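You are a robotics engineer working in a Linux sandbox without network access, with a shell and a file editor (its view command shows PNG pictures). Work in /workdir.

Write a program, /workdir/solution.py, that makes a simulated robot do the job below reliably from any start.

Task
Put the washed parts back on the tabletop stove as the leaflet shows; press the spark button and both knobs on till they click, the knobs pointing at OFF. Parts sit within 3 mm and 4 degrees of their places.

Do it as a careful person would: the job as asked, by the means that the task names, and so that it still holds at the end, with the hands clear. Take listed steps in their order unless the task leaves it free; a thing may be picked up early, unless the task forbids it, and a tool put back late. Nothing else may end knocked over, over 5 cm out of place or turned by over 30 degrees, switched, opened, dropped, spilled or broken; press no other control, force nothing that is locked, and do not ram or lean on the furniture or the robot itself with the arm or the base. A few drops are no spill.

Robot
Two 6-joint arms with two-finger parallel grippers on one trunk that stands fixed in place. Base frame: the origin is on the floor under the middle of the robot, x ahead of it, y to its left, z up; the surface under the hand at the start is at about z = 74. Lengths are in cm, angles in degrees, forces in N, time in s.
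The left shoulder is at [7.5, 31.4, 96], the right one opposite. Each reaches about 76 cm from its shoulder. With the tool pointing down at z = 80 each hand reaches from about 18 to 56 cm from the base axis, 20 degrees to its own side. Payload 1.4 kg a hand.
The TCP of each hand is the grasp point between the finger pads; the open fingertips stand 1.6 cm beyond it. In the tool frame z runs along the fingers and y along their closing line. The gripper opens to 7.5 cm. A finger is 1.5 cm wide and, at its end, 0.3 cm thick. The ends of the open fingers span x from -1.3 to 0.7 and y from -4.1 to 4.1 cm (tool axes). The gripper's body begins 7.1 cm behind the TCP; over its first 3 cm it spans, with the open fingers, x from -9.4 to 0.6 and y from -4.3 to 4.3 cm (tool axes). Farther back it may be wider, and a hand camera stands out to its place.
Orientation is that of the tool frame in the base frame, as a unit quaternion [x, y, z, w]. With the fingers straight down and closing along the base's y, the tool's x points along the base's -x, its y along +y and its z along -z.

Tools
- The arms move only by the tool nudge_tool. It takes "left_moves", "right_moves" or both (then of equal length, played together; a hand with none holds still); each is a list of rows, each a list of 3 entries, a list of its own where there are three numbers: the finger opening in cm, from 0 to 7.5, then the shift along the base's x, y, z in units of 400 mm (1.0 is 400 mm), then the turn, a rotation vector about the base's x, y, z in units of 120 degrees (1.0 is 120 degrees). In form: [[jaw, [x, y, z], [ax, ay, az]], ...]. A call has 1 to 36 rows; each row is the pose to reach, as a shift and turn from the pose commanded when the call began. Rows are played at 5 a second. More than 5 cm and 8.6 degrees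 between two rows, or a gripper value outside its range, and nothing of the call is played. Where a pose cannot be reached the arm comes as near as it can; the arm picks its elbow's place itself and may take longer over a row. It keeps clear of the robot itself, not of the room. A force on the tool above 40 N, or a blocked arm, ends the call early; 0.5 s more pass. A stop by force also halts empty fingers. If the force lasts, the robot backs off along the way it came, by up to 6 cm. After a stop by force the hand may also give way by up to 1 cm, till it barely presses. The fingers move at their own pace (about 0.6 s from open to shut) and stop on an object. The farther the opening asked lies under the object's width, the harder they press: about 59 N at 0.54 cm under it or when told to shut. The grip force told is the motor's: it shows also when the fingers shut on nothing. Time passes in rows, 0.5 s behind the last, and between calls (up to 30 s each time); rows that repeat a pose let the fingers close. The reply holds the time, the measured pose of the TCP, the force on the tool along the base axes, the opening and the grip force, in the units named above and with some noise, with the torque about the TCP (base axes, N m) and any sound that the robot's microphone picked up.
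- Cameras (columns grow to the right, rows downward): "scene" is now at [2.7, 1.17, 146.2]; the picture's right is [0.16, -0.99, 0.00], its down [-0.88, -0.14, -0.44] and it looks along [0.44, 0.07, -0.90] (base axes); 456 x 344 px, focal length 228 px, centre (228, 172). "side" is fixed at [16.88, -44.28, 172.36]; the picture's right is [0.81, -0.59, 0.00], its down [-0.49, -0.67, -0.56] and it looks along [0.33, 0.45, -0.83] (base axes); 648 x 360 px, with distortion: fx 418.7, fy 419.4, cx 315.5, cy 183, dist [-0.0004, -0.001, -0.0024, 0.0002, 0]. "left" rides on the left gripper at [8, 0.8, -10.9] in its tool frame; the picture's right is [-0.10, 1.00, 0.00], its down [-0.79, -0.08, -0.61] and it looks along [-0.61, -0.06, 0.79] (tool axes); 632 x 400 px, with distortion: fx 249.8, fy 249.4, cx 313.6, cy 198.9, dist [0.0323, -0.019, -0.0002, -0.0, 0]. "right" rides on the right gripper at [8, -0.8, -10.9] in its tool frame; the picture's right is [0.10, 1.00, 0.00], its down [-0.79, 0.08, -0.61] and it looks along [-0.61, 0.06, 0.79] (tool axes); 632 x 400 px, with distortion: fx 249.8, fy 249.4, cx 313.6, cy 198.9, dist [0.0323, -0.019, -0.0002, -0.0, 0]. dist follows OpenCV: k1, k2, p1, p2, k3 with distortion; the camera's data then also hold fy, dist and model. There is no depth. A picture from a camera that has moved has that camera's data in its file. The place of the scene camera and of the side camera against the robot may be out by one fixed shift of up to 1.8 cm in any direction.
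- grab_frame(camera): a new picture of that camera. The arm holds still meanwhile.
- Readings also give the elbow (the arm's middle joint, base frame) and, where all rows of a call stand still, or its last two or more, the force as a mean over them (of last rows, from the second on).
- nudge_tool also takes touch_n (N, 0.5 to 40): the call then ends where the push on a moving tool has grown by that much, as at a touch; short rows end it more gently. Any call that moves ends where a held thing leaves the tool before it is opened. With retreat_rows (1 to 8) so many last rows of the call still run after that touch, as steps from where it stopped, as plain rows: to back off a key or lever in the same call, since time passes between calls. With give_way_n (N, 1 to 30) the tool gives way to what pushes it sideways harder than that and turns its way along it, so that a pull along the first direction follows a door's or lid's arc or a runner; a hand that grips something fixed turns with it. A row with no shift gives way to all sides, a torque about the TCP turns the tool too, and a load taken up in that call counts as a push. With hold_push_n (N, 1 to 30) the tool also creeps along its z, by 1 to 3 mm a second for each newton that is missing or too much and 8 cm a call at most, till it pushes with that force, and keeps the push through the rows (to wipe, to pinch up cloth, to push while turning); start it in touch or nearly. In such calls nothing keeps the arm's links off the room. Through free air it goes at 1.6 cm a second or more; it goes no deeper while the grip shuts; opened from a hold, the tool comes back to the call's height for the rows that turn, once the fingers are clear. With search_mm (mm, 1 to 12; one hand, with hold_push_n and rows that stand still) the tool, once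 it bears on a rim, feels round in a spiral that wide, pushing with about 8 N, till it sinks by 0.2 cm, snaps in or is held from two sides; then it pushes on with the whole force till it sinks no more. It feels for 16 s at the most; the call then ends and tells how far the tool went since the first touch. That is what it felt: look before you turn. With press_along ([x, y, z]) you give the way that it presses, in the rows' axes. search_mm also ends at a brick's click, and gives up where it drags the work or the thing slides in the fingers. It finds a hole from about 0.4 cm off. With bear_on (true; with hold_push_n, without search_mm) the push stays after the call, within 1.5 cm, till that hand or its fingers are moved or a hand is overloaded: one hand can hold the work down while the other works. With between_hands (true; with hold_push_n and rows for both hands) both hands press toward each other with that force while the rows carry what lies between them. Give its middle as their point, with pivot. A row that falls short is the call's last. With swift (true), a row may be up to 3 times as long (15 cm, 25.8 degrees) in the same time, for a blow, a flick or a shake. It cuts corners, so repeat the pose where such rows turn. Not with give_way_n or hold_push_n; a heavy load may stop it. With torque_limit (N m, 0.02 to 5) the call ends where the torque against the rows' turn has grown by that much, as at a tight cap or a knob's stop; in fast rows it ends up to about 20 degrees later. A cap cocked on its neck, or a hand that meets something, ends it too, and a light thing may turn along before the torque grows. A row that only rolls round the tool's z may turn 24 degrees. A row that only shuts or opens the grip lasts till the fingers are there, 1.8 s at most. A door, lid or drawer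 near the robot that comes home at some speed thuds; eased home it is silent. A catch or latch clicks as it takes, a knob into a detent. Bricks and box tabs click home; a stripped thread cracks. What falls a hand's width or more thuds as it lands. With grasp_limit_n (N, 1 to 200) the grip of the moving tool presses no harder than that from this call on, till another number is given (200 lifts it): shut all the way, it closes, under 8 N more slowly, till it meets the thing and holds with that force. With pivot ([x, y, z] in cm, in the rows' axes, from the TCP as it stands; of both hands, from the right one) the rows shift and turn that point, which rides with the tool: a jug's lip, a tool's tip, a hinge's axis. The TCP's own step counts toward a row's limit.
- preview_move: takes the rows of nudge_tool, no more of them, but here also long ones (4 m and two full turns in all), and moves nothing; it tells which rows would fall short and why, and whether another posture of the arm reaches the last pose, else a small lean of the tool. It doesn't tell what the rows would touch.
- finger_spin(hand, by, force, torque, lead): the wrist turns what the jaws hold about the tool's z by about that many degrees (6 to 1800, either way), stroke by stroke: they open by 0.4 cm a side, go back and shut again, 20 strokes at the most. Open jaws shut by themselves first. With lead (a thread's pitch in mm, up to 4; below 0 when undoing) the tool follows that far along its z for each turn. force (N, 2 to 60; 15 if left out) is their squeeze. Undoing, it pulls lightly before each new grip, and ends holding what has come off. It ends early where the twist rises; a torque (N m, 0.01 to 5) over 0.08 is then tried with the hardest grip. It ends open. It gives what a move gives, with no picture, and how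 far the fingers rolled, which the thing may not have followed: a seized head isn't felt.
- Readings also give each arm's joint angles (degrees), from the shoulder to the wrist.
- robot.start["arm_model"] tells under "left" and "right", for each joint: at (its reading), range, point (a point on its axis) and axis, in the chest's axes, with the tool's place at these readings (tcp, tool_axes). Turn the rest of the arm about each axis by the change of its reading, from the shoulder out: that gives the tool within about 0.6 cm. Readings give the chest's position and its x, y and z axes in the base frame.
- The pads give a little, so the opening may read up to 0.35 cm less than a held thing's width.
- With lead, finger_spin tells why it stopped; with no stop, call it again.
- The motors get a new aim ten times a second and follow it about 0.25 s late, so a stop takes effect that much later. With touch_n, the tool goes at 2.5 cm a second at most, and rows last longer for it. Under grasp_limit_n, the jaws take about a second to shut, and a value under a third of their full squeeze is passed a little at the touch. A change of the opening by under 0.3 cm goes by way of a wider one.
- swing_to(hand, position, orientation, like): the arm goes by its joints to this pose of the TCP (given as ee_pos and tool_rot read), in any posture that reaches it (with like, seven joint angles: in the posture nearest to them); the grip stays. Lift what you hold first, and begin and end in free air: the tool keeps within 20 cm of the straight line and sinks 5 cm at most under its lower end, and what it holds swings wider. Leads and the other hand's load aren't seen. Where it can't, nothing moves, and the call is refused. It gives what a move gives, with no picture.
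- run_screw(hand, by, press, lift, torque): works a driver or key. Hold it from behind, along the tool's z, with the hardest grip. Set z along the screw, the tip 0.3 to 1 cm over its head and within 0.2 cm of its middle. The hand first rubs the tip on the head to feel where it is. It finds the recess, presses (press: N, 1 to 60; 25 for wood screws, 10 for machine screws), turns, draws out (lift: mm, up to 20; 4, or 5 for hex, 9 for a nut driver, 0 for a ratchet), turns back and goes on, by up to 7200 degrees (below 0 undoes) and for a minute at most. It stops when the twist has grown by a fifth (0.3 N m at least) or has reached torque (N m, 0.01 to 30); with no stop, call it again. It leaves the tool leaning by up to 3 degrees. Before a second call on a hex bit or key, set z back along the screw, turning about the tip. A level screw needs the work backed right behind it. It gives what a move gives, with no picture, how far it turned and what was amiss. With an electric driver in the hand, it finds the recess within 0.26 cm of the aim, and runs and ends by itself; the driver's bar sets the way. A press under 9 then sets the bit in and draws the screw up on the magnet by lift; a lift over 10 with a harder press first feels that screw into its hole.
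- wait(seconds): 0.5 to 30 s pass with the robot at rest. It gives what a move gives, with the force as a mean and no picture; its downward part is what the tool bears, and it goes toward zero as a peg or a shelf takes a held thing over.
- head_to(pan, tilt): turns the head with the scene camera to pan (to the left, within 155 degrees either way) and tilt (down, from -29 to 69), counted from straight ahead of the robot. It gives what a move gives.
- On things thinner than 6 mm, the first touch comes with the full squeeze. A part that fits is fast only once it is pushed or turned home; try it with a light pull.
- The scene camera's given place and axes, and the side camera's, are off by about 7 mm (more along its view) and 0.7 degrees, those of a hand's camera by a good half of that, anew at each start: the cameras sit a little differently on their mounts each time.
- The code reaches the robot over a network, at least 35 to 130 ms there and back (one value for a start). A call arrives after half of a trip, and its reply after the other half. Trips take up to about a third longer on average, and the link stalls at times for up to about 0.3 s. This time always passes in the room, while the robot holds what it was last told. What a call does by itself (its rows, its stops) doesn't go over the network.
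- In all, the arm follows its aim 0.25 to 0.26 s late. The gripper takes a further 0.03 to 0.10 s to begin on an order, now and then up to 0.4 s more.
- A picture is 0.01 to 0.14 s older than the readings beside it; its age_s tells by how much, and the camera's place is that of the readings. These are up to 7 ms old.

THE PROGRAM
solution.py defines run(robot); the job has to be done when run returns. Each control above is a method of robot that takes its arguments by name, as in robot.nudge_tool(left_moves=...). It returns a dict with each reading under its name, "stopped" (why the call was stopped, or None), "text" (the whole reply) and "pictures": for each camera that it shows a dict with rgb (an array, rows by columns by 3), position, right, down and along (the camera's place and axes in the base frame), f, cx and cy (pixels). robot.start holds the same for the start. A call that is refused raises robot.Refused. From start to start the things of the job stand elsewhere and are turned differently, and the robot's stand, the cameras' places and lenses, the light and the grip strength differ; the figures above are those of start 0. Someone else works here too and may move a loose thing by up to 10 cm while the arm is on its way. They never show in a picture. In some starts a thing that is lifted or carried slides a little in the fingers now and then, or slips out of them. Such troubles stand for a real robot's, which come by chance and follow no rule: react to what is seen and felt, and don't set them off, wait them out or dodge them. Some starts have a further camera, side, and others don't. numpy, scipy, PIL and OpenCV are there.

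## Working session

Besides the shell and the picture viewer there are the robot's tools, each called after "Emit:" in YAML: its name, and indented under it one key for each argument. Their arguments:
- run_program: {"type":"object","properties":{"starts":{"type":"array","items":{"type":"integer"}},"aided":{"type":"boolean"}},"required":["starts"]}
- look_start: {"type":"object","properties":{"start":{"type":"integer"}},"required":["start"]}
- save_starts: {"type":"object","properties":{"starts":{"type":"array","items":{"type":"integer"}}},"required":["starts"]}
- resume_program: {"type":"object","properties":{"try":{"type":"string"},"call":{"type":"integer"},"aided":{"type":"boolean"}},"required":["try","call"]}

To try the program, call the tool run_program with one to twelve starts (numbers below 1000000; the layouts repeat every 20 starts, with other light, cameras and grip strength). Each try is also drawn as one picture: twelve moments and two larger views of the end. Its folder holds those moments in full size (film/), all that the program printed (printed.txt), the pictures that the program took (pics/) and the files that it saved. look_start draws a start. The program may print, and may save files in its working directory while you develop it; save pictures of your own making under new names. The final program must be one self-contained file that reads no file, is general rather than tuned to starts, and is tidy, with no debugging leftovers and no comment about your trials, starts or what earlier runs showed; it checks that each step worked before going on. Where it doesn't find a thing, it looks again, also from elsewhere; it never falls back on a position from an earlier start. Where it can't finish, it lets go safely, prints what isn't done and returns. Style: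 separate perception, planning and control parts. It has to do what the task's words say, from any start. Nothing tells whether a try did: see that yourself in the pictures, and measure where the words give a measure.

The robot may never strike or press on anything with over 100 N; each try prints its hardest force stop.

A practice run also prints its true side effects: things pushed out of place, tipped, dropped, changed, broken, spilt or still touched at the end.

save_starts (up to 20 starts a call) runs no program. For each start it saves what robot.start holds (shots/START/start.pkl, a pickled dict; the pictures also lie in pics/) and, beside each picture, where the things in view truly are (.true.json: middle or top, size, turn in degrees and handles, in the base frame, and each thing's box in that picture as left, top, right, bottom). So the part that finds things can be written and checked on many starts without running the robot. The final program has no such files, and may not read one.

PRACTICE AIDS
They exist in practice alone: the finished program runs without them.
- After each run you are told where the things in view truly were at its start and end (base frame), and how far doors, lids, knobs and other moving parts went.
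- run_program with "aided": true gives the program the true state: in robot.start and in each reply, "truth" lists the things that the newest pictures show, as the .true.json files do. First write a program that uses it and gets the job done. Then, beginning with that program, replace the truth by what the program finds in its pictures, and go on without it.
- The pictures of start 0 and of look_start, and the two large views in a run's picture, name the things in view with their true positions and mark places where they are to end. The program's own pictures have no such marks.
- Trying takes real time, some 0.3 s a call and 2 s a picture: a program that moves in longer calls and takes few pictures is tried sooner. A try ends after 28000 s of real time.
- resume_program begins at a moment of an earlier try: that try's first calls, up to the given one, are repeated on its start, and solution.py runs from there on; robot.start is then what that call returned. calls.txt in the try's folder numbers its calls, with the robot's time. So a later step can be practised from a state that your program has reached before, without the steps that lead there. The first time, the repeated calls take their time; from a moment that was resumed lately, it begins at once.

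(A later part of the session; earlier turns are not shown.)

```bash
cd /workdir && cat src/f1_scene.py src/f2_search.py
```

```text
# ======================================================================================
# Perception: where the things and the hands are
# ======================================================================================

class Mishap(Exception):
    """A step did not go as planned."""


class Slip(Mishap):
    """The held part has left the fingers."""


class Doubt(Mishap):
    """A part may not be what it was taken for."""

    def __init__(self, part, message):
        super().__init__(message)
        self.part = part


class NotFound(Mishap):
    """A part has been looked for all over, in vain."""


class StoveLost(Mishap):
    """A picture does not show the stove where it should."""


@dataclass(eq=False)
class Part:
    kind: Kind
    pose: np.ndarray
    covariance: np.ndarray
    merit: float = 1.0     # of the sighting that told what it is
    checked: bool = False  # by a second look
    place: Place = None    # once it is seen to sit there


class Scene:
    """The things on the table, as far as they have been seen."""

    def __init__(self):
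        self.stove, self.leaflets, self.boards, self.parts = None, [], [], []
        self.approached = None    # the place to which a part is on its way
        self.fallen = set()       # the kinds of the parts that may have turned over

    def landmarks(self, but=None):
        return [(STOVE, self.stove)] + [(p.kind.shape, p.pose) for p in self.parts if p.place and p is not but]

    def things(self, *but):
        return [(STOVE, self.stove)] + [(p.kind.shape, p.pose) for p in self.parts if p not in but]

    def fixtures(self):
        return [(STOVE, self.stove)] + [(LEAFLET, T) for T in self.leaflets] + [(BOARD, T) for T in self.boards]

    def obstacles(self, *but):
        return self.fixtures() + self.things(*but)[1:]

    def goal(self, place):
        return self.stove @ place.local

    def entry(self, place):
        """Where a part must go in: a support follows its pan, which has some play."""
        goal = self.goal(place)
        for part in self.parts if place.kind is SUPPORT else ():
            if part.place and part.kind is PAN and gap_between(part.pose, goal) < 1:
                return shifted(goal, level(part.pose - goal))
        return goal

    def open_places(self):
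        return [place for place in PLACES if not any(p.place is place for p in self.parts)]

    def covered(self, place):
        """Whether a later part sits over this place."""
        return any(gap_between(later.local, place.local) < 1 and later not in self.open_places()
                   for later in PLACES[PLACES.index(place) + 1:])

    def move_stove(self, motion):
        self.stove = motion @ self.stove
        for part in self.parts:
            if part.place:
                part.pose = motion @ part.pose

    def loose(self, kind):
        return [p for p in self.parts if p.kind.proper is kind and not p.place]

    def missing(self):
        return [kind for kind in KINDS
                if sum(p.kind.proper is kind for p in self.parts) < sum(place.kind is kind for place in PLACES)]

    def admit(self, new):
        """Take in a sighted part, unless better sightings leave no room for it."""
        def clash(part):
            small, large = sorted([part.kind.radius, new.kind.radius])
            may_bear_it = wanted and part.place and part.kind is not kind
            return gap_between(part.pose, new.pose) < large < 2.7 * small and not may_bear_it

        kind = new.kind.proper
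        wanted = kind in self.missing()
        rivals = [p for p in self.parts if clash(p)]
        if not wanted and not any(p.kind.proper is kind for p in rivals):
            rivals.append(min(self.parts, key=lambda p: (p.kind.proper is not kind, bool(p.place), p.merit)))
        if all(p.merit < new.merit and not p.place for p in rivals):
            self.parts = [p for p in self.parts if p not in rivals] + [new]

    def resting(self, kind, point):
        """The pose and its covariance of a part that stands on what lies under this point."""
        def outside(T, half):
            return (np.abs(carry(inverse(T), point)[:2]) - half).max()

        off_board = min([outside(T, BOARD_HALF) for T in self.boards], default=0.0)
        if outside(self.stove, STOVE_HALF) < 0:
            height, lean, rise = STOVE_TOP, 8.0, 0.6
        elif -0.7 < off_board < kind.radius + 0.7:
            height, lean, rise = (TABLE + BOARD_TOP) / 2, min(20 / kind.radius, 9.0), 0.3
        else:
            height, lean, rise = BOARD_TOP if off_board < 0 else TABLE, 0.7, 0.2
        return upright(*point[:2], height), kind.doubt(lean, (0.4, 0.4, rise))

    def track(self, part, view, doubt, upset, fresh):
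        """Update a part from a picture; False if it isn't there.

        `doubt` is added to the part's covariance, or the greater `upset` if that fits the picture far better.
        A part that was seen just before (`fresh`) is less readily taken to be upset or gone.
        """
        bodies, others = [(part.kind.shape, pose())], self.things(part)
        lead, least = (0.3, 0.45) if fresh else (0.12, 0.53)
        fit = search_pose(view, bodies, part.pose, part.covariance + doubt, others)
        if fit.support + lead < 0.97:
            wide = search_pose(view, bodies, part.pose, part.covariance + upset, others)
            fit = wide if wide.support > fit.support + lead else fit
        if fit.support < least or fit.seen < 20:
            return False
        spin = 0 if part.kind.period else yaw_of(inverse(part.pose) @ fit.pose)
        part.pose, part.covariance = fit.pose @ upright(0, 0, 0, -spin), fit.covariance
        return True


class Hand:
    """What is known of one hand: where it is, how its camera sits and what it holds."""

    SLIDE = (4, 11, 4), (0.7, 0.25, 0.7)    # turn and shift of a part that slides, in the tool's axes

    def __init__(self, name, reply, picture):
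        self.name, self.error = name, ArmError(name)
        self.note(reply)
        self.lens = View(picture)
        self.stated_mount = inverse(self.error.reading) @ self.lens.stated
        self.mount, self.mount_doubt = self.stated_mount, np.diag(spread(0.4, 0.4) ** 2)
        self.aim, self.jaw = self.error.reading, FULL_OPENING    # where the last order would bring it on average
        self.part, self.hold = None, None    # the part in its fingers, and its pose in the tool's frame
        self.sees_stove = False              # in its newest picture
        self.balked = []                     # poses at which it has lately failed

    @property
    def tool(self):
        return self.error.true_pose()

    def note(self, reply):
        rotation = Rotation.from_quat(reply[f'{self.name}_tool_rot']).as_matrix()
        self.error.follow(pose(rotation, reply[f'{self.name}_ee_pos']))
        self.width = reply[f'{self.name}_grip_width']

    def calibrate(self, picture):
        """Find how the camera sits from where it shows the empty fingers."""
        view = View(picture)
        view.camera = self.mount
        fit = search_pose(view, [(finger_outline(self.name, self.width), pose())], pose(), self.mount_doubt)
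        if fit.support > 0.6:
            self.mount = inverse(fit.pose) @ self.mount
            self.mount_doubt = fit.covariance + np.diag(spread(0.05, 0.02) ** 2)
        return fit.support > 0.6

    def view(self, picture):
        view = View(picture)
        self.error.follow(view.stated @ inverse(self.stated_mount))
        view.camera = self.tool @ self.mount
        view.screens = [(gripper_shape(self.name, self.width), inverse(self.mount))]
        return view

    def window(self, points):
        """Which points (camera frame) are well inside the picture and clear of the open gripper."""
        rays = grid(np.arange(-80, 81), np.arange(-80, 81), [50.0])
        free = self.lens.inside(self.lens.pixels(rays))
        free &= ~gripper_shape(self.name, FULL_OPENING).blocks(carry(self.mount, rays), self.mount[:3, 3])
        free = cv2.erode(free.reshape(161, 161).astype(np.uint8), np.ones((7, 7)))
        cells = np.clip(50 * points[..., :2] / np.maximum(points[..., 2:], 1e-3) + 80.5, 0, 160).astype(int)
        return free[cells[..., 0], cells[..., 1]]

    def locate(self, view, scene):
        """Correct the hand's pose by what the picture shows of the stove; False if it doesn't show it."""
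        tool, held = self.tool, [(self.part.kind.shape, self.tool @ self.hold)] if self.part else []
        frame = pose(position=tool[:3, 3])
        bodies = [(shape, inverse(frame) @ T) for shape, T in scene.landmarks(self.part)]
        fit = search_pose(view, bodies, frame, self.error.uncertainty(), held)
        plain = fit.seen > 1200
        if plain and fit.support < 0.6:
            self.error.allow_for_flex()
            fit = search_pose(view, bodies, frame, self.error.uncertainty(), held)
        if fit.support < (0.57 if plain else 0.73) or fit.seen < 100:
            return False
        self.error.learn(frame @ inverse(fit.pose) @ tool, fit.information)
        view.camera = self.tool @ self.mount
        return True

    def looseness(self, hold, turn_deg, shift_cm):
        """The covariance of a held part's pose if it turns and slides this much between the pads."""
        axes = self.tool[:3, :3]
        effect = np.kron(np.eye(2), axes)
        effect[3:, :3] = np.cross(axes.T, axes @ hold[:3, 3]).T
        return effect @ np.diag(spread(turn_deg, shift_cm) ** 2) @ effect.T

    def measure_hold(self, view, scene, turn_deg, shift_cm, fresh):
        """Update the held part's pose from a picture; False if it isn't seen in the fingers."""
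        part, carried = self.part, self.tool @ self.hold
        axes = np.kron(np.eye(2), carried[:3, :3] @ part.pose[:3, :3].T)
        part.pose, part.covariance = carried, axes @ part.covariance @ axes.T
        doubt, upset = self.looseness(self.hold, turn_deg, shift_cm), self.looseness(self.hold, *self.SLIDE)
        found = scene.track(part, view, doubt, upset, fresh) or self.find_swung(view, scene)
        self.hold = inverse(self.tool) @ part.pose
        return found

    def find_swung(self, view, scene):
        """Look for the held part where it hangs if it has swung far round between the pads."""
        part, pads = self.part, pose(position=(0, 0, 0.8))
        holds = [pads @ pose(turn(1, swing)) @ inverse(pads) @ self.hold for swing in (-55, -28, 28, 55)]
        fits = [search_pose(view, [(part.kind.shape, pose())], self.tool @ hold, self.looseness(hold, *self.SLIDE),
                            scene.things(part)) for hold in holds]
        for fit in sorted(fits, key=lambda fit: -fit.support):
            if fit.support > 0.7 and fit.seen > 60:
                part.pose, part.covariance = fit.pose, fit.covariance
                return True
        return False


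# ======================================================================================
# Perception: finding things whose place is not known
# ======================================================================================

def scan(view, shape, T, offsets, others=(), count=48):
    """How well the picture bears out the shape at T when it is shifted by each of the offsets."""
    outline = outline_of(view, [(shape, pose())], T, others, count)
    if outline is None:
        return np.zeros(len(offsets))
    points, normal, tone = outline
    to_camera = inverse(view.camera)
    seen = carry(to_camera @ T, points) + (offsets @ to_camera[:3, :3].T)[:, None]
    return view.agreement(view.pixels(seen.astype(np.float32)), normal, tone).mean(1)


def find_large(view, shape, guess, half, sigma, others=()):
    """Fit a large thing that stands within `half` (x, y) of the guess, turned by up to 24 degrees."""
    offsets = grid(*(steps(-h, h, 1.0) for h in half), [0.0])
    trials = [pose(turn(2, yaw) @ guess[:3, :3], guess[:3, 3]) for yaw in range(-24, 25, 3)]
    scores = np.array([scan(view, shape, T, offsets, others, 100) for T in trials])
    i, j = np.unravel_index(scores.argmax(), scores.shape)
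    return search_pose(view, [(shape, pose())], shifted(trials[i], offsets[j]), sigma, others)


def find_stove(view):
    """The stove's pose from the head's picture, whose camera is corrected to see it level."""
    fit = find_large(view, STOVE, upright(45, 5, STOVE_TOP), (22, 35), spread((0.7, 0.7, 2), 1.2))
    if fit.support < 0.6:
        return None
    stove = upright(*fit.pose[:2, 3], STOVE_TOP, yaw_of(fit.pose))
    view.camera = stove @ inverse(fit.pose) @ view.camera
    return stove


def find_boards(view, stove):
    """The draining boards on either side of the stove."""
    green, sigma = view.greenness(), spread((0.3, 0.3, 2), (1, 1, 0.2))
    fits = [find_large(green, BOARD, stove @ upright(0, side * 35, BOARD_TOP - STOVE_TOP), (10, 10), sigma,
                       [(STOVE, stove)]) for side in (1, -1)]
    return [upright(*fit.pose[:2, 3], BOARD_TOP, yaw_of(fit.pose)) for fit in fits if fit.support > 0.45]


def find_leaflets(view, stove):
    """The leaflet, which leans back on its stand behind the stove."""
    guess = stove @ upright(27, 0, TABLE - STOVE_TOP) @ pose(turn(1, -58)) @ upright(15, 0, 0)
    fit = find_large(view, LEAFLET, guess, (10, 14), spread((0.5, 2, 2), (1, 1, 0.5)), [(STOVE, stove)])
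    return [fit.pose] if fit.support > 0.6 else []


class Coverage:
    """Tiles on the table and on the stove's top, and how much each of them needs a look."""

    TILE = STOVE_HALF / [2, 3]

    def __init__(self, stove):
        local = grid(np.arange(-3, 7) + 0.5, np.arange(-10, 10) + 0.5) * self.TILE
        on_stove = (np.abs(local) < STOVE_HALF).all(1)
        self.tiles = carry(stove, np.c_[local, np.where(on_stove, 0, (TABLE + BOARD_TOP) / 2 - STOVE_TOP)])
        beside = (np.abs(local[:, 1]) > 10) & (np.abs(local[:, 1]) < 52) & (local[:, 0] < 27)
        self.need = np.where(beside & ~on_stove, 1.0, 0.2)
        self.cameras = []    # of the looks so far

    def expect(self, points, radius):
        """Something may have come to lie within the radius of one of these points."""
        distance = np.linalg.norm(self.tiles[:, None, :2] - np.reshape(points, (-1, 3))[:, :2], axis=2).min(1)
        self.need = np.maximum(self.need, 0.1 + 2 / (1 + (distance / radius) ** 4))
        self.cameras = []

    def note(self, camera, quality):
        self.need *= 1 - 0.85 * quality
        self.cameras.append(camera)


def has_colour(view, kind, T, others):
    paint = kind.paint
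    face = view.colour(carry(T, circle(*paint.face)), others)
    if not all(low <= ratio <= high for ratio, (low, high) in zip(face[1:] / face[:-1], paint.colour)):
        return False
    return not face.mean() > paint.shade * view.colour(carry(T, circle(kind.radius + 1.2, 0)), others).mean()


def has_spot(view, kind, T, others):
    paint = kind.paint
    if paint.contrast is None:
        return True
    spot, face = (view.colour(carry(T, points), others).mean() for points in ([paint.spot], circle(*paint.face)))
    return paint.contrast[0] < spot / face < paint.contrast[1]


def roughness(view, part, radius, heading, others):
    """How sharply the brightness changes along most of some short strips all round the top of a disc."""
    strip = carry(upright(radius, 0, part.kind.paint.face[1] + (0 if heading else 0.2), heading),
                  grid(np.linspace(-0.4, 0.4, 9), np.linspace(-0.1, 0.1, 5), [0]).reshape(9, 5, 3))
    strips = np.array([carry(T, strip) for T in part.pose @ part.kind.turns()])
    grey, free = view.tints(strips).mean((2, 3)), view.shows(strips.mean((1, 2)), others)
    kink = np.abs(grey[:, 4:] + grey[:, :-4] - 2 * grey[:, 2:-2]).max(1) / (grey.mean(1) + 0.05)
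    return np.median(kink[free]) if free.any() else np.nan


def has_side_up(view, part, others):
    """Whether a disc shows the side that it is taken to."""
    paint, limit = part.kind.paint, 0.145
    return ((not paint.rough or roughness(view, part, *paint.rough, others) > limit)
            and (not paint.smooth or roughness(view, part, *paint.smooth, others) < limit))


def candidates(view, kind, tiles):
    """The points on these tiles where the picture suggests the outline of a part of this kind."""
    offsets = grid(*(steps(-side / 2, side / 2, 0.4) for side in Coverage.TILE), [0.0])
    scores = np.concatenate([scan(view, kind.foot or kind.shape, pose(position=tile), offsets) for tile in tiles])
    points = (tiles[:, None] + offsets).reshape(-1, 3)
    for _ in range(15):
        best = scores.argmax()
        if scores[best] < 0.45:
            break
        yield points[best]
        scores[np.linalg.norm(points - points[best], axis=1) < kind.radius] = 0


def guesses(view, scene, kind, tiles):
    """Poses, with their covariances, at which a part of this kind may stand."""
    eye = view.camera[:3, 3]
    for point in candidates(view, kind, tiles):
        guess, covariance = scene.resting(kind, point)
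        guess[:3, 3] = eye + (point - eye) * (guess[2, 3] - eye[2]) / (point[2] - eye[2])
        yield guess, covariance
    if scene.approached and scene.approached.kind is kind.proper and kind.proper in scene.missing():
        guess, covariance = raised(scene.goal(scene.approached), 0.4), kind.doubt(10, (1.0, 1.0, 0.5))
        yield search_pose(view, [(kind.shape, pose())], guess, covariance, scene.landmarks()).pose, covariance


def fit_parts(view, kind, guess, covariance, others):
    """The parts of this kind, however turned, that the picture may show near the guess."""
    if not has_colour(view, kind, guess, others):
        return
    if kind.period:
        offsets, covariance[2, 2] = grid(*[steps(-0.5, 0.5, 0.17)] * 2, [0.0]), np.radians(9) ** 2
        trials = [guess @ upright(0, 0, 0, yaw) for yaw in np.arange(0, kind.period, 6 if kind.radius > 4 else 10)]
        guess = max(trials, key=lambda T: scan(view, kind.shape, T, offsets, count=100).max())
    elif not has_spot(view, kind, guess, others):
        return
    for yaw in range(0, kind.period or 1, 180):
        fit = search_pose(view, [(kind.shape, pose())], guess @ upright(0, 0, 0, yaw), covariance, others, tries=1)
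        if fit.support > 0.64 and fit.seen > 25 and all(test(view, kind, fit.pose, others)
                                                        for test in (has_colour, has_spot)):
            edges = kind.shape.facing(carry(inverse(fit.pose), view.camera[:3, 3]))
            shown = view.shows(carry(fit.pose, edges.points), others).mean()
            if shown > 0.55:
                yield Part(kind, fit.pose, fit.covariance, fit.support * shown * (fit.seen / kind.radius) ** 0.1)


def has_gone(view, part, others):
    """Whether the picture plainly shows the spot where a loose part was, but not the part."""
    around = carry(part.pose, circle(part.kind.radius + 0.5, 0.5))
    if np.linalg.norm(around - view.camera[:3, 3], axis=1).max() > 40 or not view.shows(around, others).all():
        return False
    offsets = grid(*[steps(-1.0, 1.0, 0.2)] * 2, [0.0])
    scores = scan(view, part.kind.foot or part.kind.shape, part.pose, offsets, others)
    return scores.max() < 0.4 or not has_colour(view, part.kind, shifted(part.pose, offsets[scores.argmax()]), others)


def find_parts(view, scene, kinds, tiles):
    """Add to the scene the parts of these kinds that the picture shows on the tiles."""
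    others = scene.landmarks() + [(LEAFLET, T) for T in scene.leaflets]
    for kind in [*kinds, *(kind.reverse for kind in kinds if kind.reverse and kind in scene.fallen)]:
        for guess, covariance in guesses(view, scene, kind, tiles):
            for part in fit_parts(view, kind, guess, covariance, others):
                if kind.proper not in scene.fallen or has_side_up(view, part, others):
                    scene.admit(part)
```

```bash
cd /workdir && cat src/i_job.py
```

```text
# ======================================================================================
# The job: looking round, handling one part, and the whole sequence
# ======================================================================================

class Lookout:
    """Finds the things, and finds them again when they have moved."""

    HEAD_TURNS = ((7, 60), (-8, 56), (22, 56), (7, 68), (7, 48))
    SURE = 1.3    # the merit of a sighting that needs no second look

    def __init__(self, driver):
        self.driver, self.scene = driver, driver.scene
        self.coverage, self.head_turn, self.stove_from_head = None, None, None

    def find_fixtures(self):
        scene = self.scene
        for head_turn in self.HEAD_TURNS:
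            view = self.driver.overlook(*head_turn)
            stove = find_stove(view)
            if stove is None:
                continue
            boards, leaflets = find_boards(view, stove), find_leaflets(view, stove)
            if scene.stove is None or len(boards + leaflets) > len(scene.boards + scene.leaflets):
                scene.stove, scene.boards, scene.leaflets = stove, boards, leaflets
                self.head_turn, self.stove_from_head = head_turn, stove
            if len(scene.boards + scene.leaflets) == 3:
                break
        if scene.stove is None:
            raise Mishap('the stove was not found')
        self.coverage = Coverage(scene.stove)

    def check_stove(self):
        """Follow the stove if the head sees that it has moved."""
        stove = find_stove(self.driver.overlook(*self.head_turn))
        if stove is not None and stride(stove, self.stove_from_head) > 1.0:
            self.scene.move_stove(stove @ inverse(self.stove_from_head))
            self.stove_from_head = stove

    def get_bearings(self, hand):
        """Learn how the hand and its camera sit, from looks at the stove from several sides."""
        side, cameras = 1 if hand.name == 'left' else -1, []
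        for target, distance in (((-2, 4 * side, 0), 30), ((-6, 0, 0), 20), ((-4, 9 * side, 0), 20)):
            _, tool = viewpoint(self.scene, hand, carry(self.scene.stove, target), distance, cameras)
            cameras.append(self.look_from(hand, tool, KINDS, calibrate=True).camera)

    def look_from(self, hand, tool, kinds, calibrate=False):
        hand.jaw = FULL_OPENING
        self.driver.travel(hand, tool)
        view = self.driver.look(hand, calibrate)
        self.take_in(hand, view, kinds)
        return view

    def take_in(self, hand, view, kinds):
        """Search a picture for parts of these kinds."""
        quality = sight_quality(hand, Relief(self.scene.fixtures()), view.camera[None], self.coverage.tiles)[0]
        if quality.max() > 0.15:
            find_parts(view, self.scene, kinds, self.coverage.tiles[quality > 0.15])
        self.coverage.note(view.camera, quality)

    def look_close(self, point, kinds):
        """Look at a point with the hand that sees it best, from a side that is new."""
        options = [(*viewpoint(self.scene, hand, point, 20, self.coverage.cameras[-3:]), hand)
                   for hand in self.driver.hands]
        cost, tool, hand = min(options, key=lambda option: option[0] + (option[2] is not self.driver.active))
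        if not np.isfinite(cost):
            raise Mishap('there is no place to look from')
        return self.look_from(hand, tool, kinds)

    def seek(self, least, hands=None):
        """Look for the missing parts as long as a look is worth this much."""
        while self.scene.missing():
            options = [(*survey_pose(self.scene, hand, self.coverage), hand) for hand in hands or self.driver.hands]
            worth, tool, hand = max(options, key=lambda option: option[0] * (1 + (option[2] is self.driver.active)))
            if worth < least:
                break
            self.look_from(hand, tool, KINDS)

    def lose(self, part, points, radius):
        """Forget a part, which may now lie within the radius of one of the points."""
        self.scene.parts.remove(part)
        self.coverage.expect(points, radius)

    def check_neighbours(self, hand, view, part):
        """Make sure that the other loose parts in a picture are still where they were."""
        for other in [p for p in self.scene.parts if p is not part and not p.place]:
            if has_gone(view, other, self.scene.obstacles(other)):
                self.lose(other, other.pose[:3, 3], 11)
                self.take_in(hand, view, self.scene.missing())

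    def part_for(self, place):
        """The loose part that is to go to the place, looked for all over if need be."""
        scene, goal = self.scene, self.scene.goal(place)
        self.seek(1.5)
        doubted = []
        for _ in range(7):
            if not scene.loose(place.kind):
                self.seek(0.3)
            if not scene.loose(place.kind):
                self.coverage = Coverage(scene.stove)
                scene.fallen.add(place.kind)
                continue
            part = min(scene.loose(place.kind), key=lambda p: gap_between(p.pose, goal))
            part.checked |= any(gap_between(part.pose, T) < 3 for T in doubted)
            if part.merit >= self.SURE or part.checked:
                return part
            doubted.append(part.pose)
            self.lose(part, part.pose[:3, 3], 4)
            self.look_close(part.pose[:3, 3], KINDS)
        raise NotFound(f'no {place.kind.name} was found')


class Fitter:
    """Takes parts up and puts them down."""

    def __init__(self, driver, lookout):
        self.driver, self.lookout, self.scene = driver, lookout, driver.scene

    def sight(self, hand, part, fresh):
        """Measure the part that the hand is about to take."""
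        view, kind = self.driver.look(hand), part.kind
        doubt = kind.doubt(0.2, 0.1) if fresh else kind.doubt(0.7, (0.5, 0.5, 0.2))
        if not self.scene.track(part, view, doubt, kind.doubt(3, (0.8, 0.8, 0.1)), fresh):
            self.lookout.lose(part, part.pose[:3, 3], 11)
            self.lookout.take_in(hand, view, KINDS)
            raise Mishap(f'the {kind.name} is not where it was')
        if kind.upturned:    # it is taken with the camera straight above, which tells its height poorly
            part.pose[2, 3] = max(part.pose[2, 3], self.scene.resting(kind, part.pose[:3, 3])[0][2, 3])
        return view

    def pick(self, move):
        driver, hand, part, kind = self.driver, move.hand, move.part, move.part.kind
        hand.jaw = kind.opening
        driver.travel(hand, raised(move.pick, HOVER))
        view = self.sight(hand, part, fresh=False)
        if kind is KNOB and not has_spot(view, kind, part.pose, []):
            raise Doubt(part, 'the knob points another way')
        if not has_side_up(view, part, self.scene.things(part)):
            self.scene.fallen.add(kind.proper)
            raise Doubt(part, f'the {kind.proper.name} may lie the other way up')
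        self.lookout.check_neighbours(hand, view, part)
        move = adjust_move(self.scene, move)
        if not np.isfinite(move.cost):
            raise Mishap(f'the {kind.name} cannot be taken as planned')
        driver.travel(hand, raised(move.pick, kind.height - kind.tips[0] + 0.8))
        self.sight(hand, part, fresh=True)
        driver.glide(hand, move.pick, 0.5, touch_n=10)
        self.sight(hand, part, fresh=True)
        if stride(hand.tool, move.pick) > 0.8:
            raise Mishap(f'the fingers did not get round the {kind.name}')
        if stride(hand.tool, move.pick) > 0.2:
            driver.settle(hand, move.pick)
        part.pose = part.pose @ move.turn
        hold = inverse(hand.tool) @ part.pose
        driver.set_jaws(hand, 0.0)
        if not max(kind.width - 0.8, 0.85 * kind.width - 0.2) < hand.width < kind.width + 0.4:
            driver.set_jaws(hand, kind.opening)
            raise Doubt(part, f'the fingers did not shut on the {kind.name}')
        hand.part, hand.hold = part, hold
        driver.rise(hand, 2.5)
        self.check_hold(hand, 2.0, (0.08, 0.25, 0.08), fresh=False)

    def check_hold(self, hand, turn_deg=0.3, shift_cm=0.03, fresh=True):
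        if not hand.measure_hold(self.driver.look(hand), self.scene, turn_deg, shift_cm, fresh):
            raise Mishap(f'the {hand.part.kind.name} is not seen in the fingers')

    def bring(self, hand, goal, height):
        """Carry the held part over a goal; gives the goal's frame, turned to suit the grip."""
        for _ in range(3):
            frame = drop_frame(self.scene, hand, goal)
            if frame is None:
                break
            self.driver.travel(hand, raised(frame, height) @ inverse(hand.hold))
            self.check_hold(hand, 0.7, 0.05, fresh=False)
            if stride(hand.part.pose, raised(frame, height)) < 1.2:
                return frame
        raise Mishap(f'the {hand.part.kind.name} cannot be put down as it is held')

    def line_up(self, hand, frame):
        """Bring the held part to a nearby pose, by sight."""
        for _ in range(3):
            self.driver.glide(hand, raised(frame, 0.2) @ inverse(hand.hold), 1.0)
            self.check_hold(hand)
            if stride(hand.part.pose, raised(frame, 0.2)) < 0.45:
                break
        self.driver.settle(hand, frame @ inverse(hand.hold))

    def height_over(self, hand, frame):
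        """How far the held part is seen to stand above a pose; infinite if it is off to the side."""
        self.check_hold(hand, 0.5, 0.04)
        aside, above, _ = misfit(hand.part, frame)
        return above if aside < 0.8 else np.inf

    def seat(self, hand, frame, place, feel):
        """One try at getting the held part home, by feel if so asked; tells whether it went there."""
        driver = self.driver
        self.line_up(hand, raised(frame, place.depth + 0.4))
        driver.sounds.clear()
        driver.glide(hand, raised(frame, -0.1) @ inverse(hand.hold), 0.3, touch_n=8)
        above = self.height_over(hand, frame)
        for _ in range(3):
            if not place.stop < above < np.inf:
                break
            if feel:
                driver.press(hand, 8, search_mm=6)
            else:
                driver.press(hand, 4, np.clip(4 * level(frame - hand.part.pose), -0.6, 0.6))
            before, above = above, self.height_over(hand, frame)
            if above > before - 0.1 and (feel or gap_between(hand.part.pose, frame) < 0.1):
                break
        if above > place.stop:
            driver.rise(hand, 1.2)
            self.check_hold(hand, 1.0, 0.05)
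            return False
        if place.clicks:
            for force in (8, 14, 22):
                if not driver.clicked():
                    driver.press(hand, force)
            driver.glide(hand, frame @ inverse(hand.hold))
        return driver.clicked() or not place.clicks

    def centre(self, hand, frame):
        """Bring a seated part to the middle of the play that it has, just clear of the bottom."""
        for _ in range(3):
            if gap_between(hand.part.pose, frame) < 0.1:
                break
            self.driver.settle(hand, raised(frame, 0.15) @ inverse(hand.hold), tolerance=0.08)
            self.check_hold(hand, 0.5, 0.04)

    def release(self, hand, frame):
        """Let go of the part and draw back; tells whether it is then seen there."""
        part, hand.part = hand.part, None
        part.pose, part.covariance = frame, part.kind.doubt(1.3, 0.12)
        self.driver.set_jaws(hand, part.kind.opening)
        self.driver.rise(hand, HOVER)
        return self.gauge(part, self.driver.look(hand))

    def gauge(self, part, view):
        """Measure a part that has been put down; tells whether the picture shows it."""
        return self.scene.track(part, view, part.kind.doubt(0.7, 0.1), part.kind.doubt(6, 0.6), fresh=False)

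    def set_down(self, hand, goal):
        frame = self.bring(hand, goal, 2.0)
        self.driver.glide(hand, raised(frame, -0.1) @ inverse(hand.hold), 0.4, touch_n=8)
        self.release(hand, frame)

    def topple(self, hand, goal):
        """Stand the held disc on its edge and let it fall over; the stove hides the last of the way."""
        frame = self.bring(hand, goal, STOVE_TOP - TABLE + 2)
        self.driver.glide(hand, raised(frame, 1.0) @ inverse(hand.hold), 1.0)
        self.driver.glide(hand, frame @ inverse(hand.hold), 0.3, touch_n=8)
        self.forget(hand, frame[:3, 3])
        self.driver.rise(hand, STOVE_TOP - TABLE + 2)
        self.lookout.look_close(frame[:3, 3], self.scene.missing())

    def rake(self, move):
        """Draw a part in with the held pan support, put the support away and find the part again."""
        driver, hand, part = self.driver, move.hand, move.catch
        if part in self.scene.parts:
            first = self.bring(hand, move.goal, HOVER)
            self.line_up(hand, raised(first, 2.5))
            self.line_up(hand, first)
            self.lookout.lose(part, part.pose[:3, 3] + np.outer([0, 0.5, 1, 1], move.stroke), 4)
            driver.glide(hand, shifted(first, move.stroke) @ inverse(hand.hold), 0.4, touch_n=12)
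            driver.rise(hand, HOVER)
        self.set_down(hand, spare_goal(self.scene, hand, SHOULDER[hand.name]))
        self.lookout.look_close(part.pose[:3, 3] + move.stroke, KINDS)

    def let_go(self, hand):
        """Lower a part that cannot be put down squarely till it touches, and leave it there."""
        tool = landing(self.scene, hand)
        self.driver.travel(hand, raised(tool, 3))
        self.driver.glide(hand, tool, 0.4, touch_n=8)
        self.forget(hand, (hand.tool @ hand.hold)[:3, 3])
        self.driver.rise(hand, HOVER)

    def forget(self, hand, points):
        """Open the fingers; the part that they held now lies near one of the points."""
        part, hand.part = hand.part, None
        self.lookout.lose(part, points, 8)
        self.scene.fallen.add(part.kind.proper)
        self.driver.set_jaws(hand, part.kind.opening)

    def install(self, hand, place):
        part, goal = hand.part, self.scene.goal(place)
        self.scene.approached = place
        frame = self.bring(hand, self.scene.entry(place), HOVER)
        if not hand.sees_stove:
            raise StoveLost('the stove is not where it was')
        onward = unit(level(part.pose - hand.tool @ hand.mount))    # told least well by a picture
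        if not any(self.seat(hand, shifted(frame, offset * onward), place, feel)
                   for offset, feel in ((0, False), (0, False), (0.3, False), (-0.3, False), (0, True))):
            raise Mishap(f'the {place.name} does not go home')
        frame = shifted(frame, (goal - frame)[:3, 3])
        if part.kind in (PAN, SUPPORT):
            self.centre(hand, frame)
        seen = self.release(hand, frame)
        self.verify(part, place, seen)

    def verify(self, part, place, seen):
        """Count the part as fitted if it sits in the place; a doubt is settled from other sides."""
        part.place, self.scene.approached = None, place
        for further_looks in (2, 1, 0):
            aside, above, angle = misfit(part, self.scene.goal(place))
            if seen and aside < 0.22 and abs(above) < 0.25 and angle < 3.0:
                part.place, self.scene.approached = place, None
                return
            if further_looks:
                seen = self.gauge(part, self.lookout.look_close(part.pose[:3, 3], ()))
        if not seen:
            self.lookout.lose(part, part.pose[:3, 3], 6)
        raise Mishap(f'the {place.name} does not sit right')


class Job:
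    ATTEMPTS = 14    # carries and failed tries for one place

    def __init__(self, robot):
        self.scene = Scene()
        self.driver = Driver(robot, self.scene)
        self.lookout = Lookout(self.driver)
        self.fitter = Fitter(self.driver, self.lookout)

    def survey(self):
        for hand in self.driver.hands:
            hand.calibrate(self.driver.picture(hand.name))
            self.driver.glide(hand, PARKED[hand.name], 2.4)
        self.lookout.find_fixtures()
        for hand in reversed(self.driver.hands):
            self.persist(self.lookout.get_bearings, hand)
            self.persist(self.lookout.seek, 5.0, [hand])

    def persist(self, step, *arguments):
        """Take a step, and take it again after a mishap; tells whether it worked."""
        for _ in range(3):
            try:
                step(*arguments)
                return True
            except Mishap as mishap:
                self.recover(mishap)
        return False

    def recover(self, mishap):
        """Take note of a lost part, and bring the hand up into free air."""
        print(f'{mishap}; trying again')
        driver, hand = self.driver, self.driver.active
        hand.balked.append(hand.tool)
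        try:
            if isinstance(mishap, Doubt):
                mishap.part.merit, mishap.part.checked = 0.0, False
            if isinstance(mishap, Slip):
                self.fitter.forget(hand, np.array(driver.trail[-10:]) + hand.tool[:3, :3] @ hand.hold[:3, 3])
            driver.rise(hand, np.clip(STOVE_TOP + 9 - hand.tool[2, 3], 0.5, 4))
            if isinstance(mishap, StoveLost):
                driver.park(hand)
                self.lookout.check_stove()
        except Slip as slip:
            self.recover(slip)
        except Mishap as further:
            print(further)

    def fill(self, place):
        """Bring a part to the place, by way of other spots if need be; tells whether the job can go on."""
        scene, fitter, move = self.scene, self.fitter, None
        failures, installs = 0, 0    # since the part was taken up, and since the stove was looked over
        for hand in self.driver.hands:
            hand.balked.clear()
        for _ in range(self.ATTEMPTS):
            if scene.open_places()[:1] != [place]:
                break
            try:
                if not self.driver.active.part:
                    move, failures = plan_move(scene, self.driver.hands, self.lookout.part_for(place), place), 0
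                    if not np.isfinite(move.cost):
                        move = plan_rake(scene, self.driver.hands, move.part)
                    fitter.pick(move)
                if failures >= 4:
                    fitter.let_go(move.hand)
                elif failures >= 2 or installs >= 2:
                    fitter.set_down(move.hand, spare_goal(scene, move.hand, move.hand.tool[:3, 3]))
                    installs = 0
                    self.inspect()
                elif move.catch:
                    fitter.rake(move)
                elif lean_of(move.goal) > 90:
                    fitter.topple(move.hand, move.goal)
                elif not move.place:
                    fitter.set_down(move.hand, move.goal)
                else:
                    installs += 1
                    fitter.install(move.hand, place)
            except NotFound as mishap:
                print(mishap)
                break
            except Mishap as mishap:
                failures += 1
                self.recover(mishap)
        return scene.open_places()[:1] != [place]

    def inspect(self):
        """Look the stove over; the place of a part that has been disturbed is open again."""
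        scene = self.scene
        for side in (1, -1):
            view = self.lookout.look_close(carry(scene.stove, (-2, side * 5, 0)), ())
            for part in [p for p in scene.parts if p.place and not scene.covered(p.place)]:
                if part.place.local[1, 3] * side >= 0:
                    self.fitter.verify(part, part.place, self.fitter.gauge(part, view))

    def assemble(self):
        """Fill the places in the leaflet's order, till none is open even after a last look."""
        for _ in range(2 * len(PLACES)):
            if not self.scene.open_places() or not self.fill(self.scene.open_places()[0]):
                break
            if not self.scene.open_places():
                self.persist(self.inspect)

    def withdraw(self):
        """Set down whatever is still held, and move the hand clear."""
        hand = self.driver.active
        if hand.part and not self.persist(lambda: hand.part and self.fitter.let_go(hand)):
            self.driver.glide(hand, raised(hand.tool, TABLE - hand.tool[2, 3]), 0.4, touch_n=8)
            self.fitter.forget(hand, hand.tool[:3, 3])
        self.persist(self.driver.park, hand)


def run(robot):
    job = Job(robot)
    try:
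        job.survey()
    except Mishap as mishap:
        print(mishap)
    else:
        job.assemble()
        job.withdraw()
    undone = [place.name for place in job.scene.open_places()]
    print(f'Not done: {", ".join(undone)}.' if undone else 'All parts are in their places.')
```

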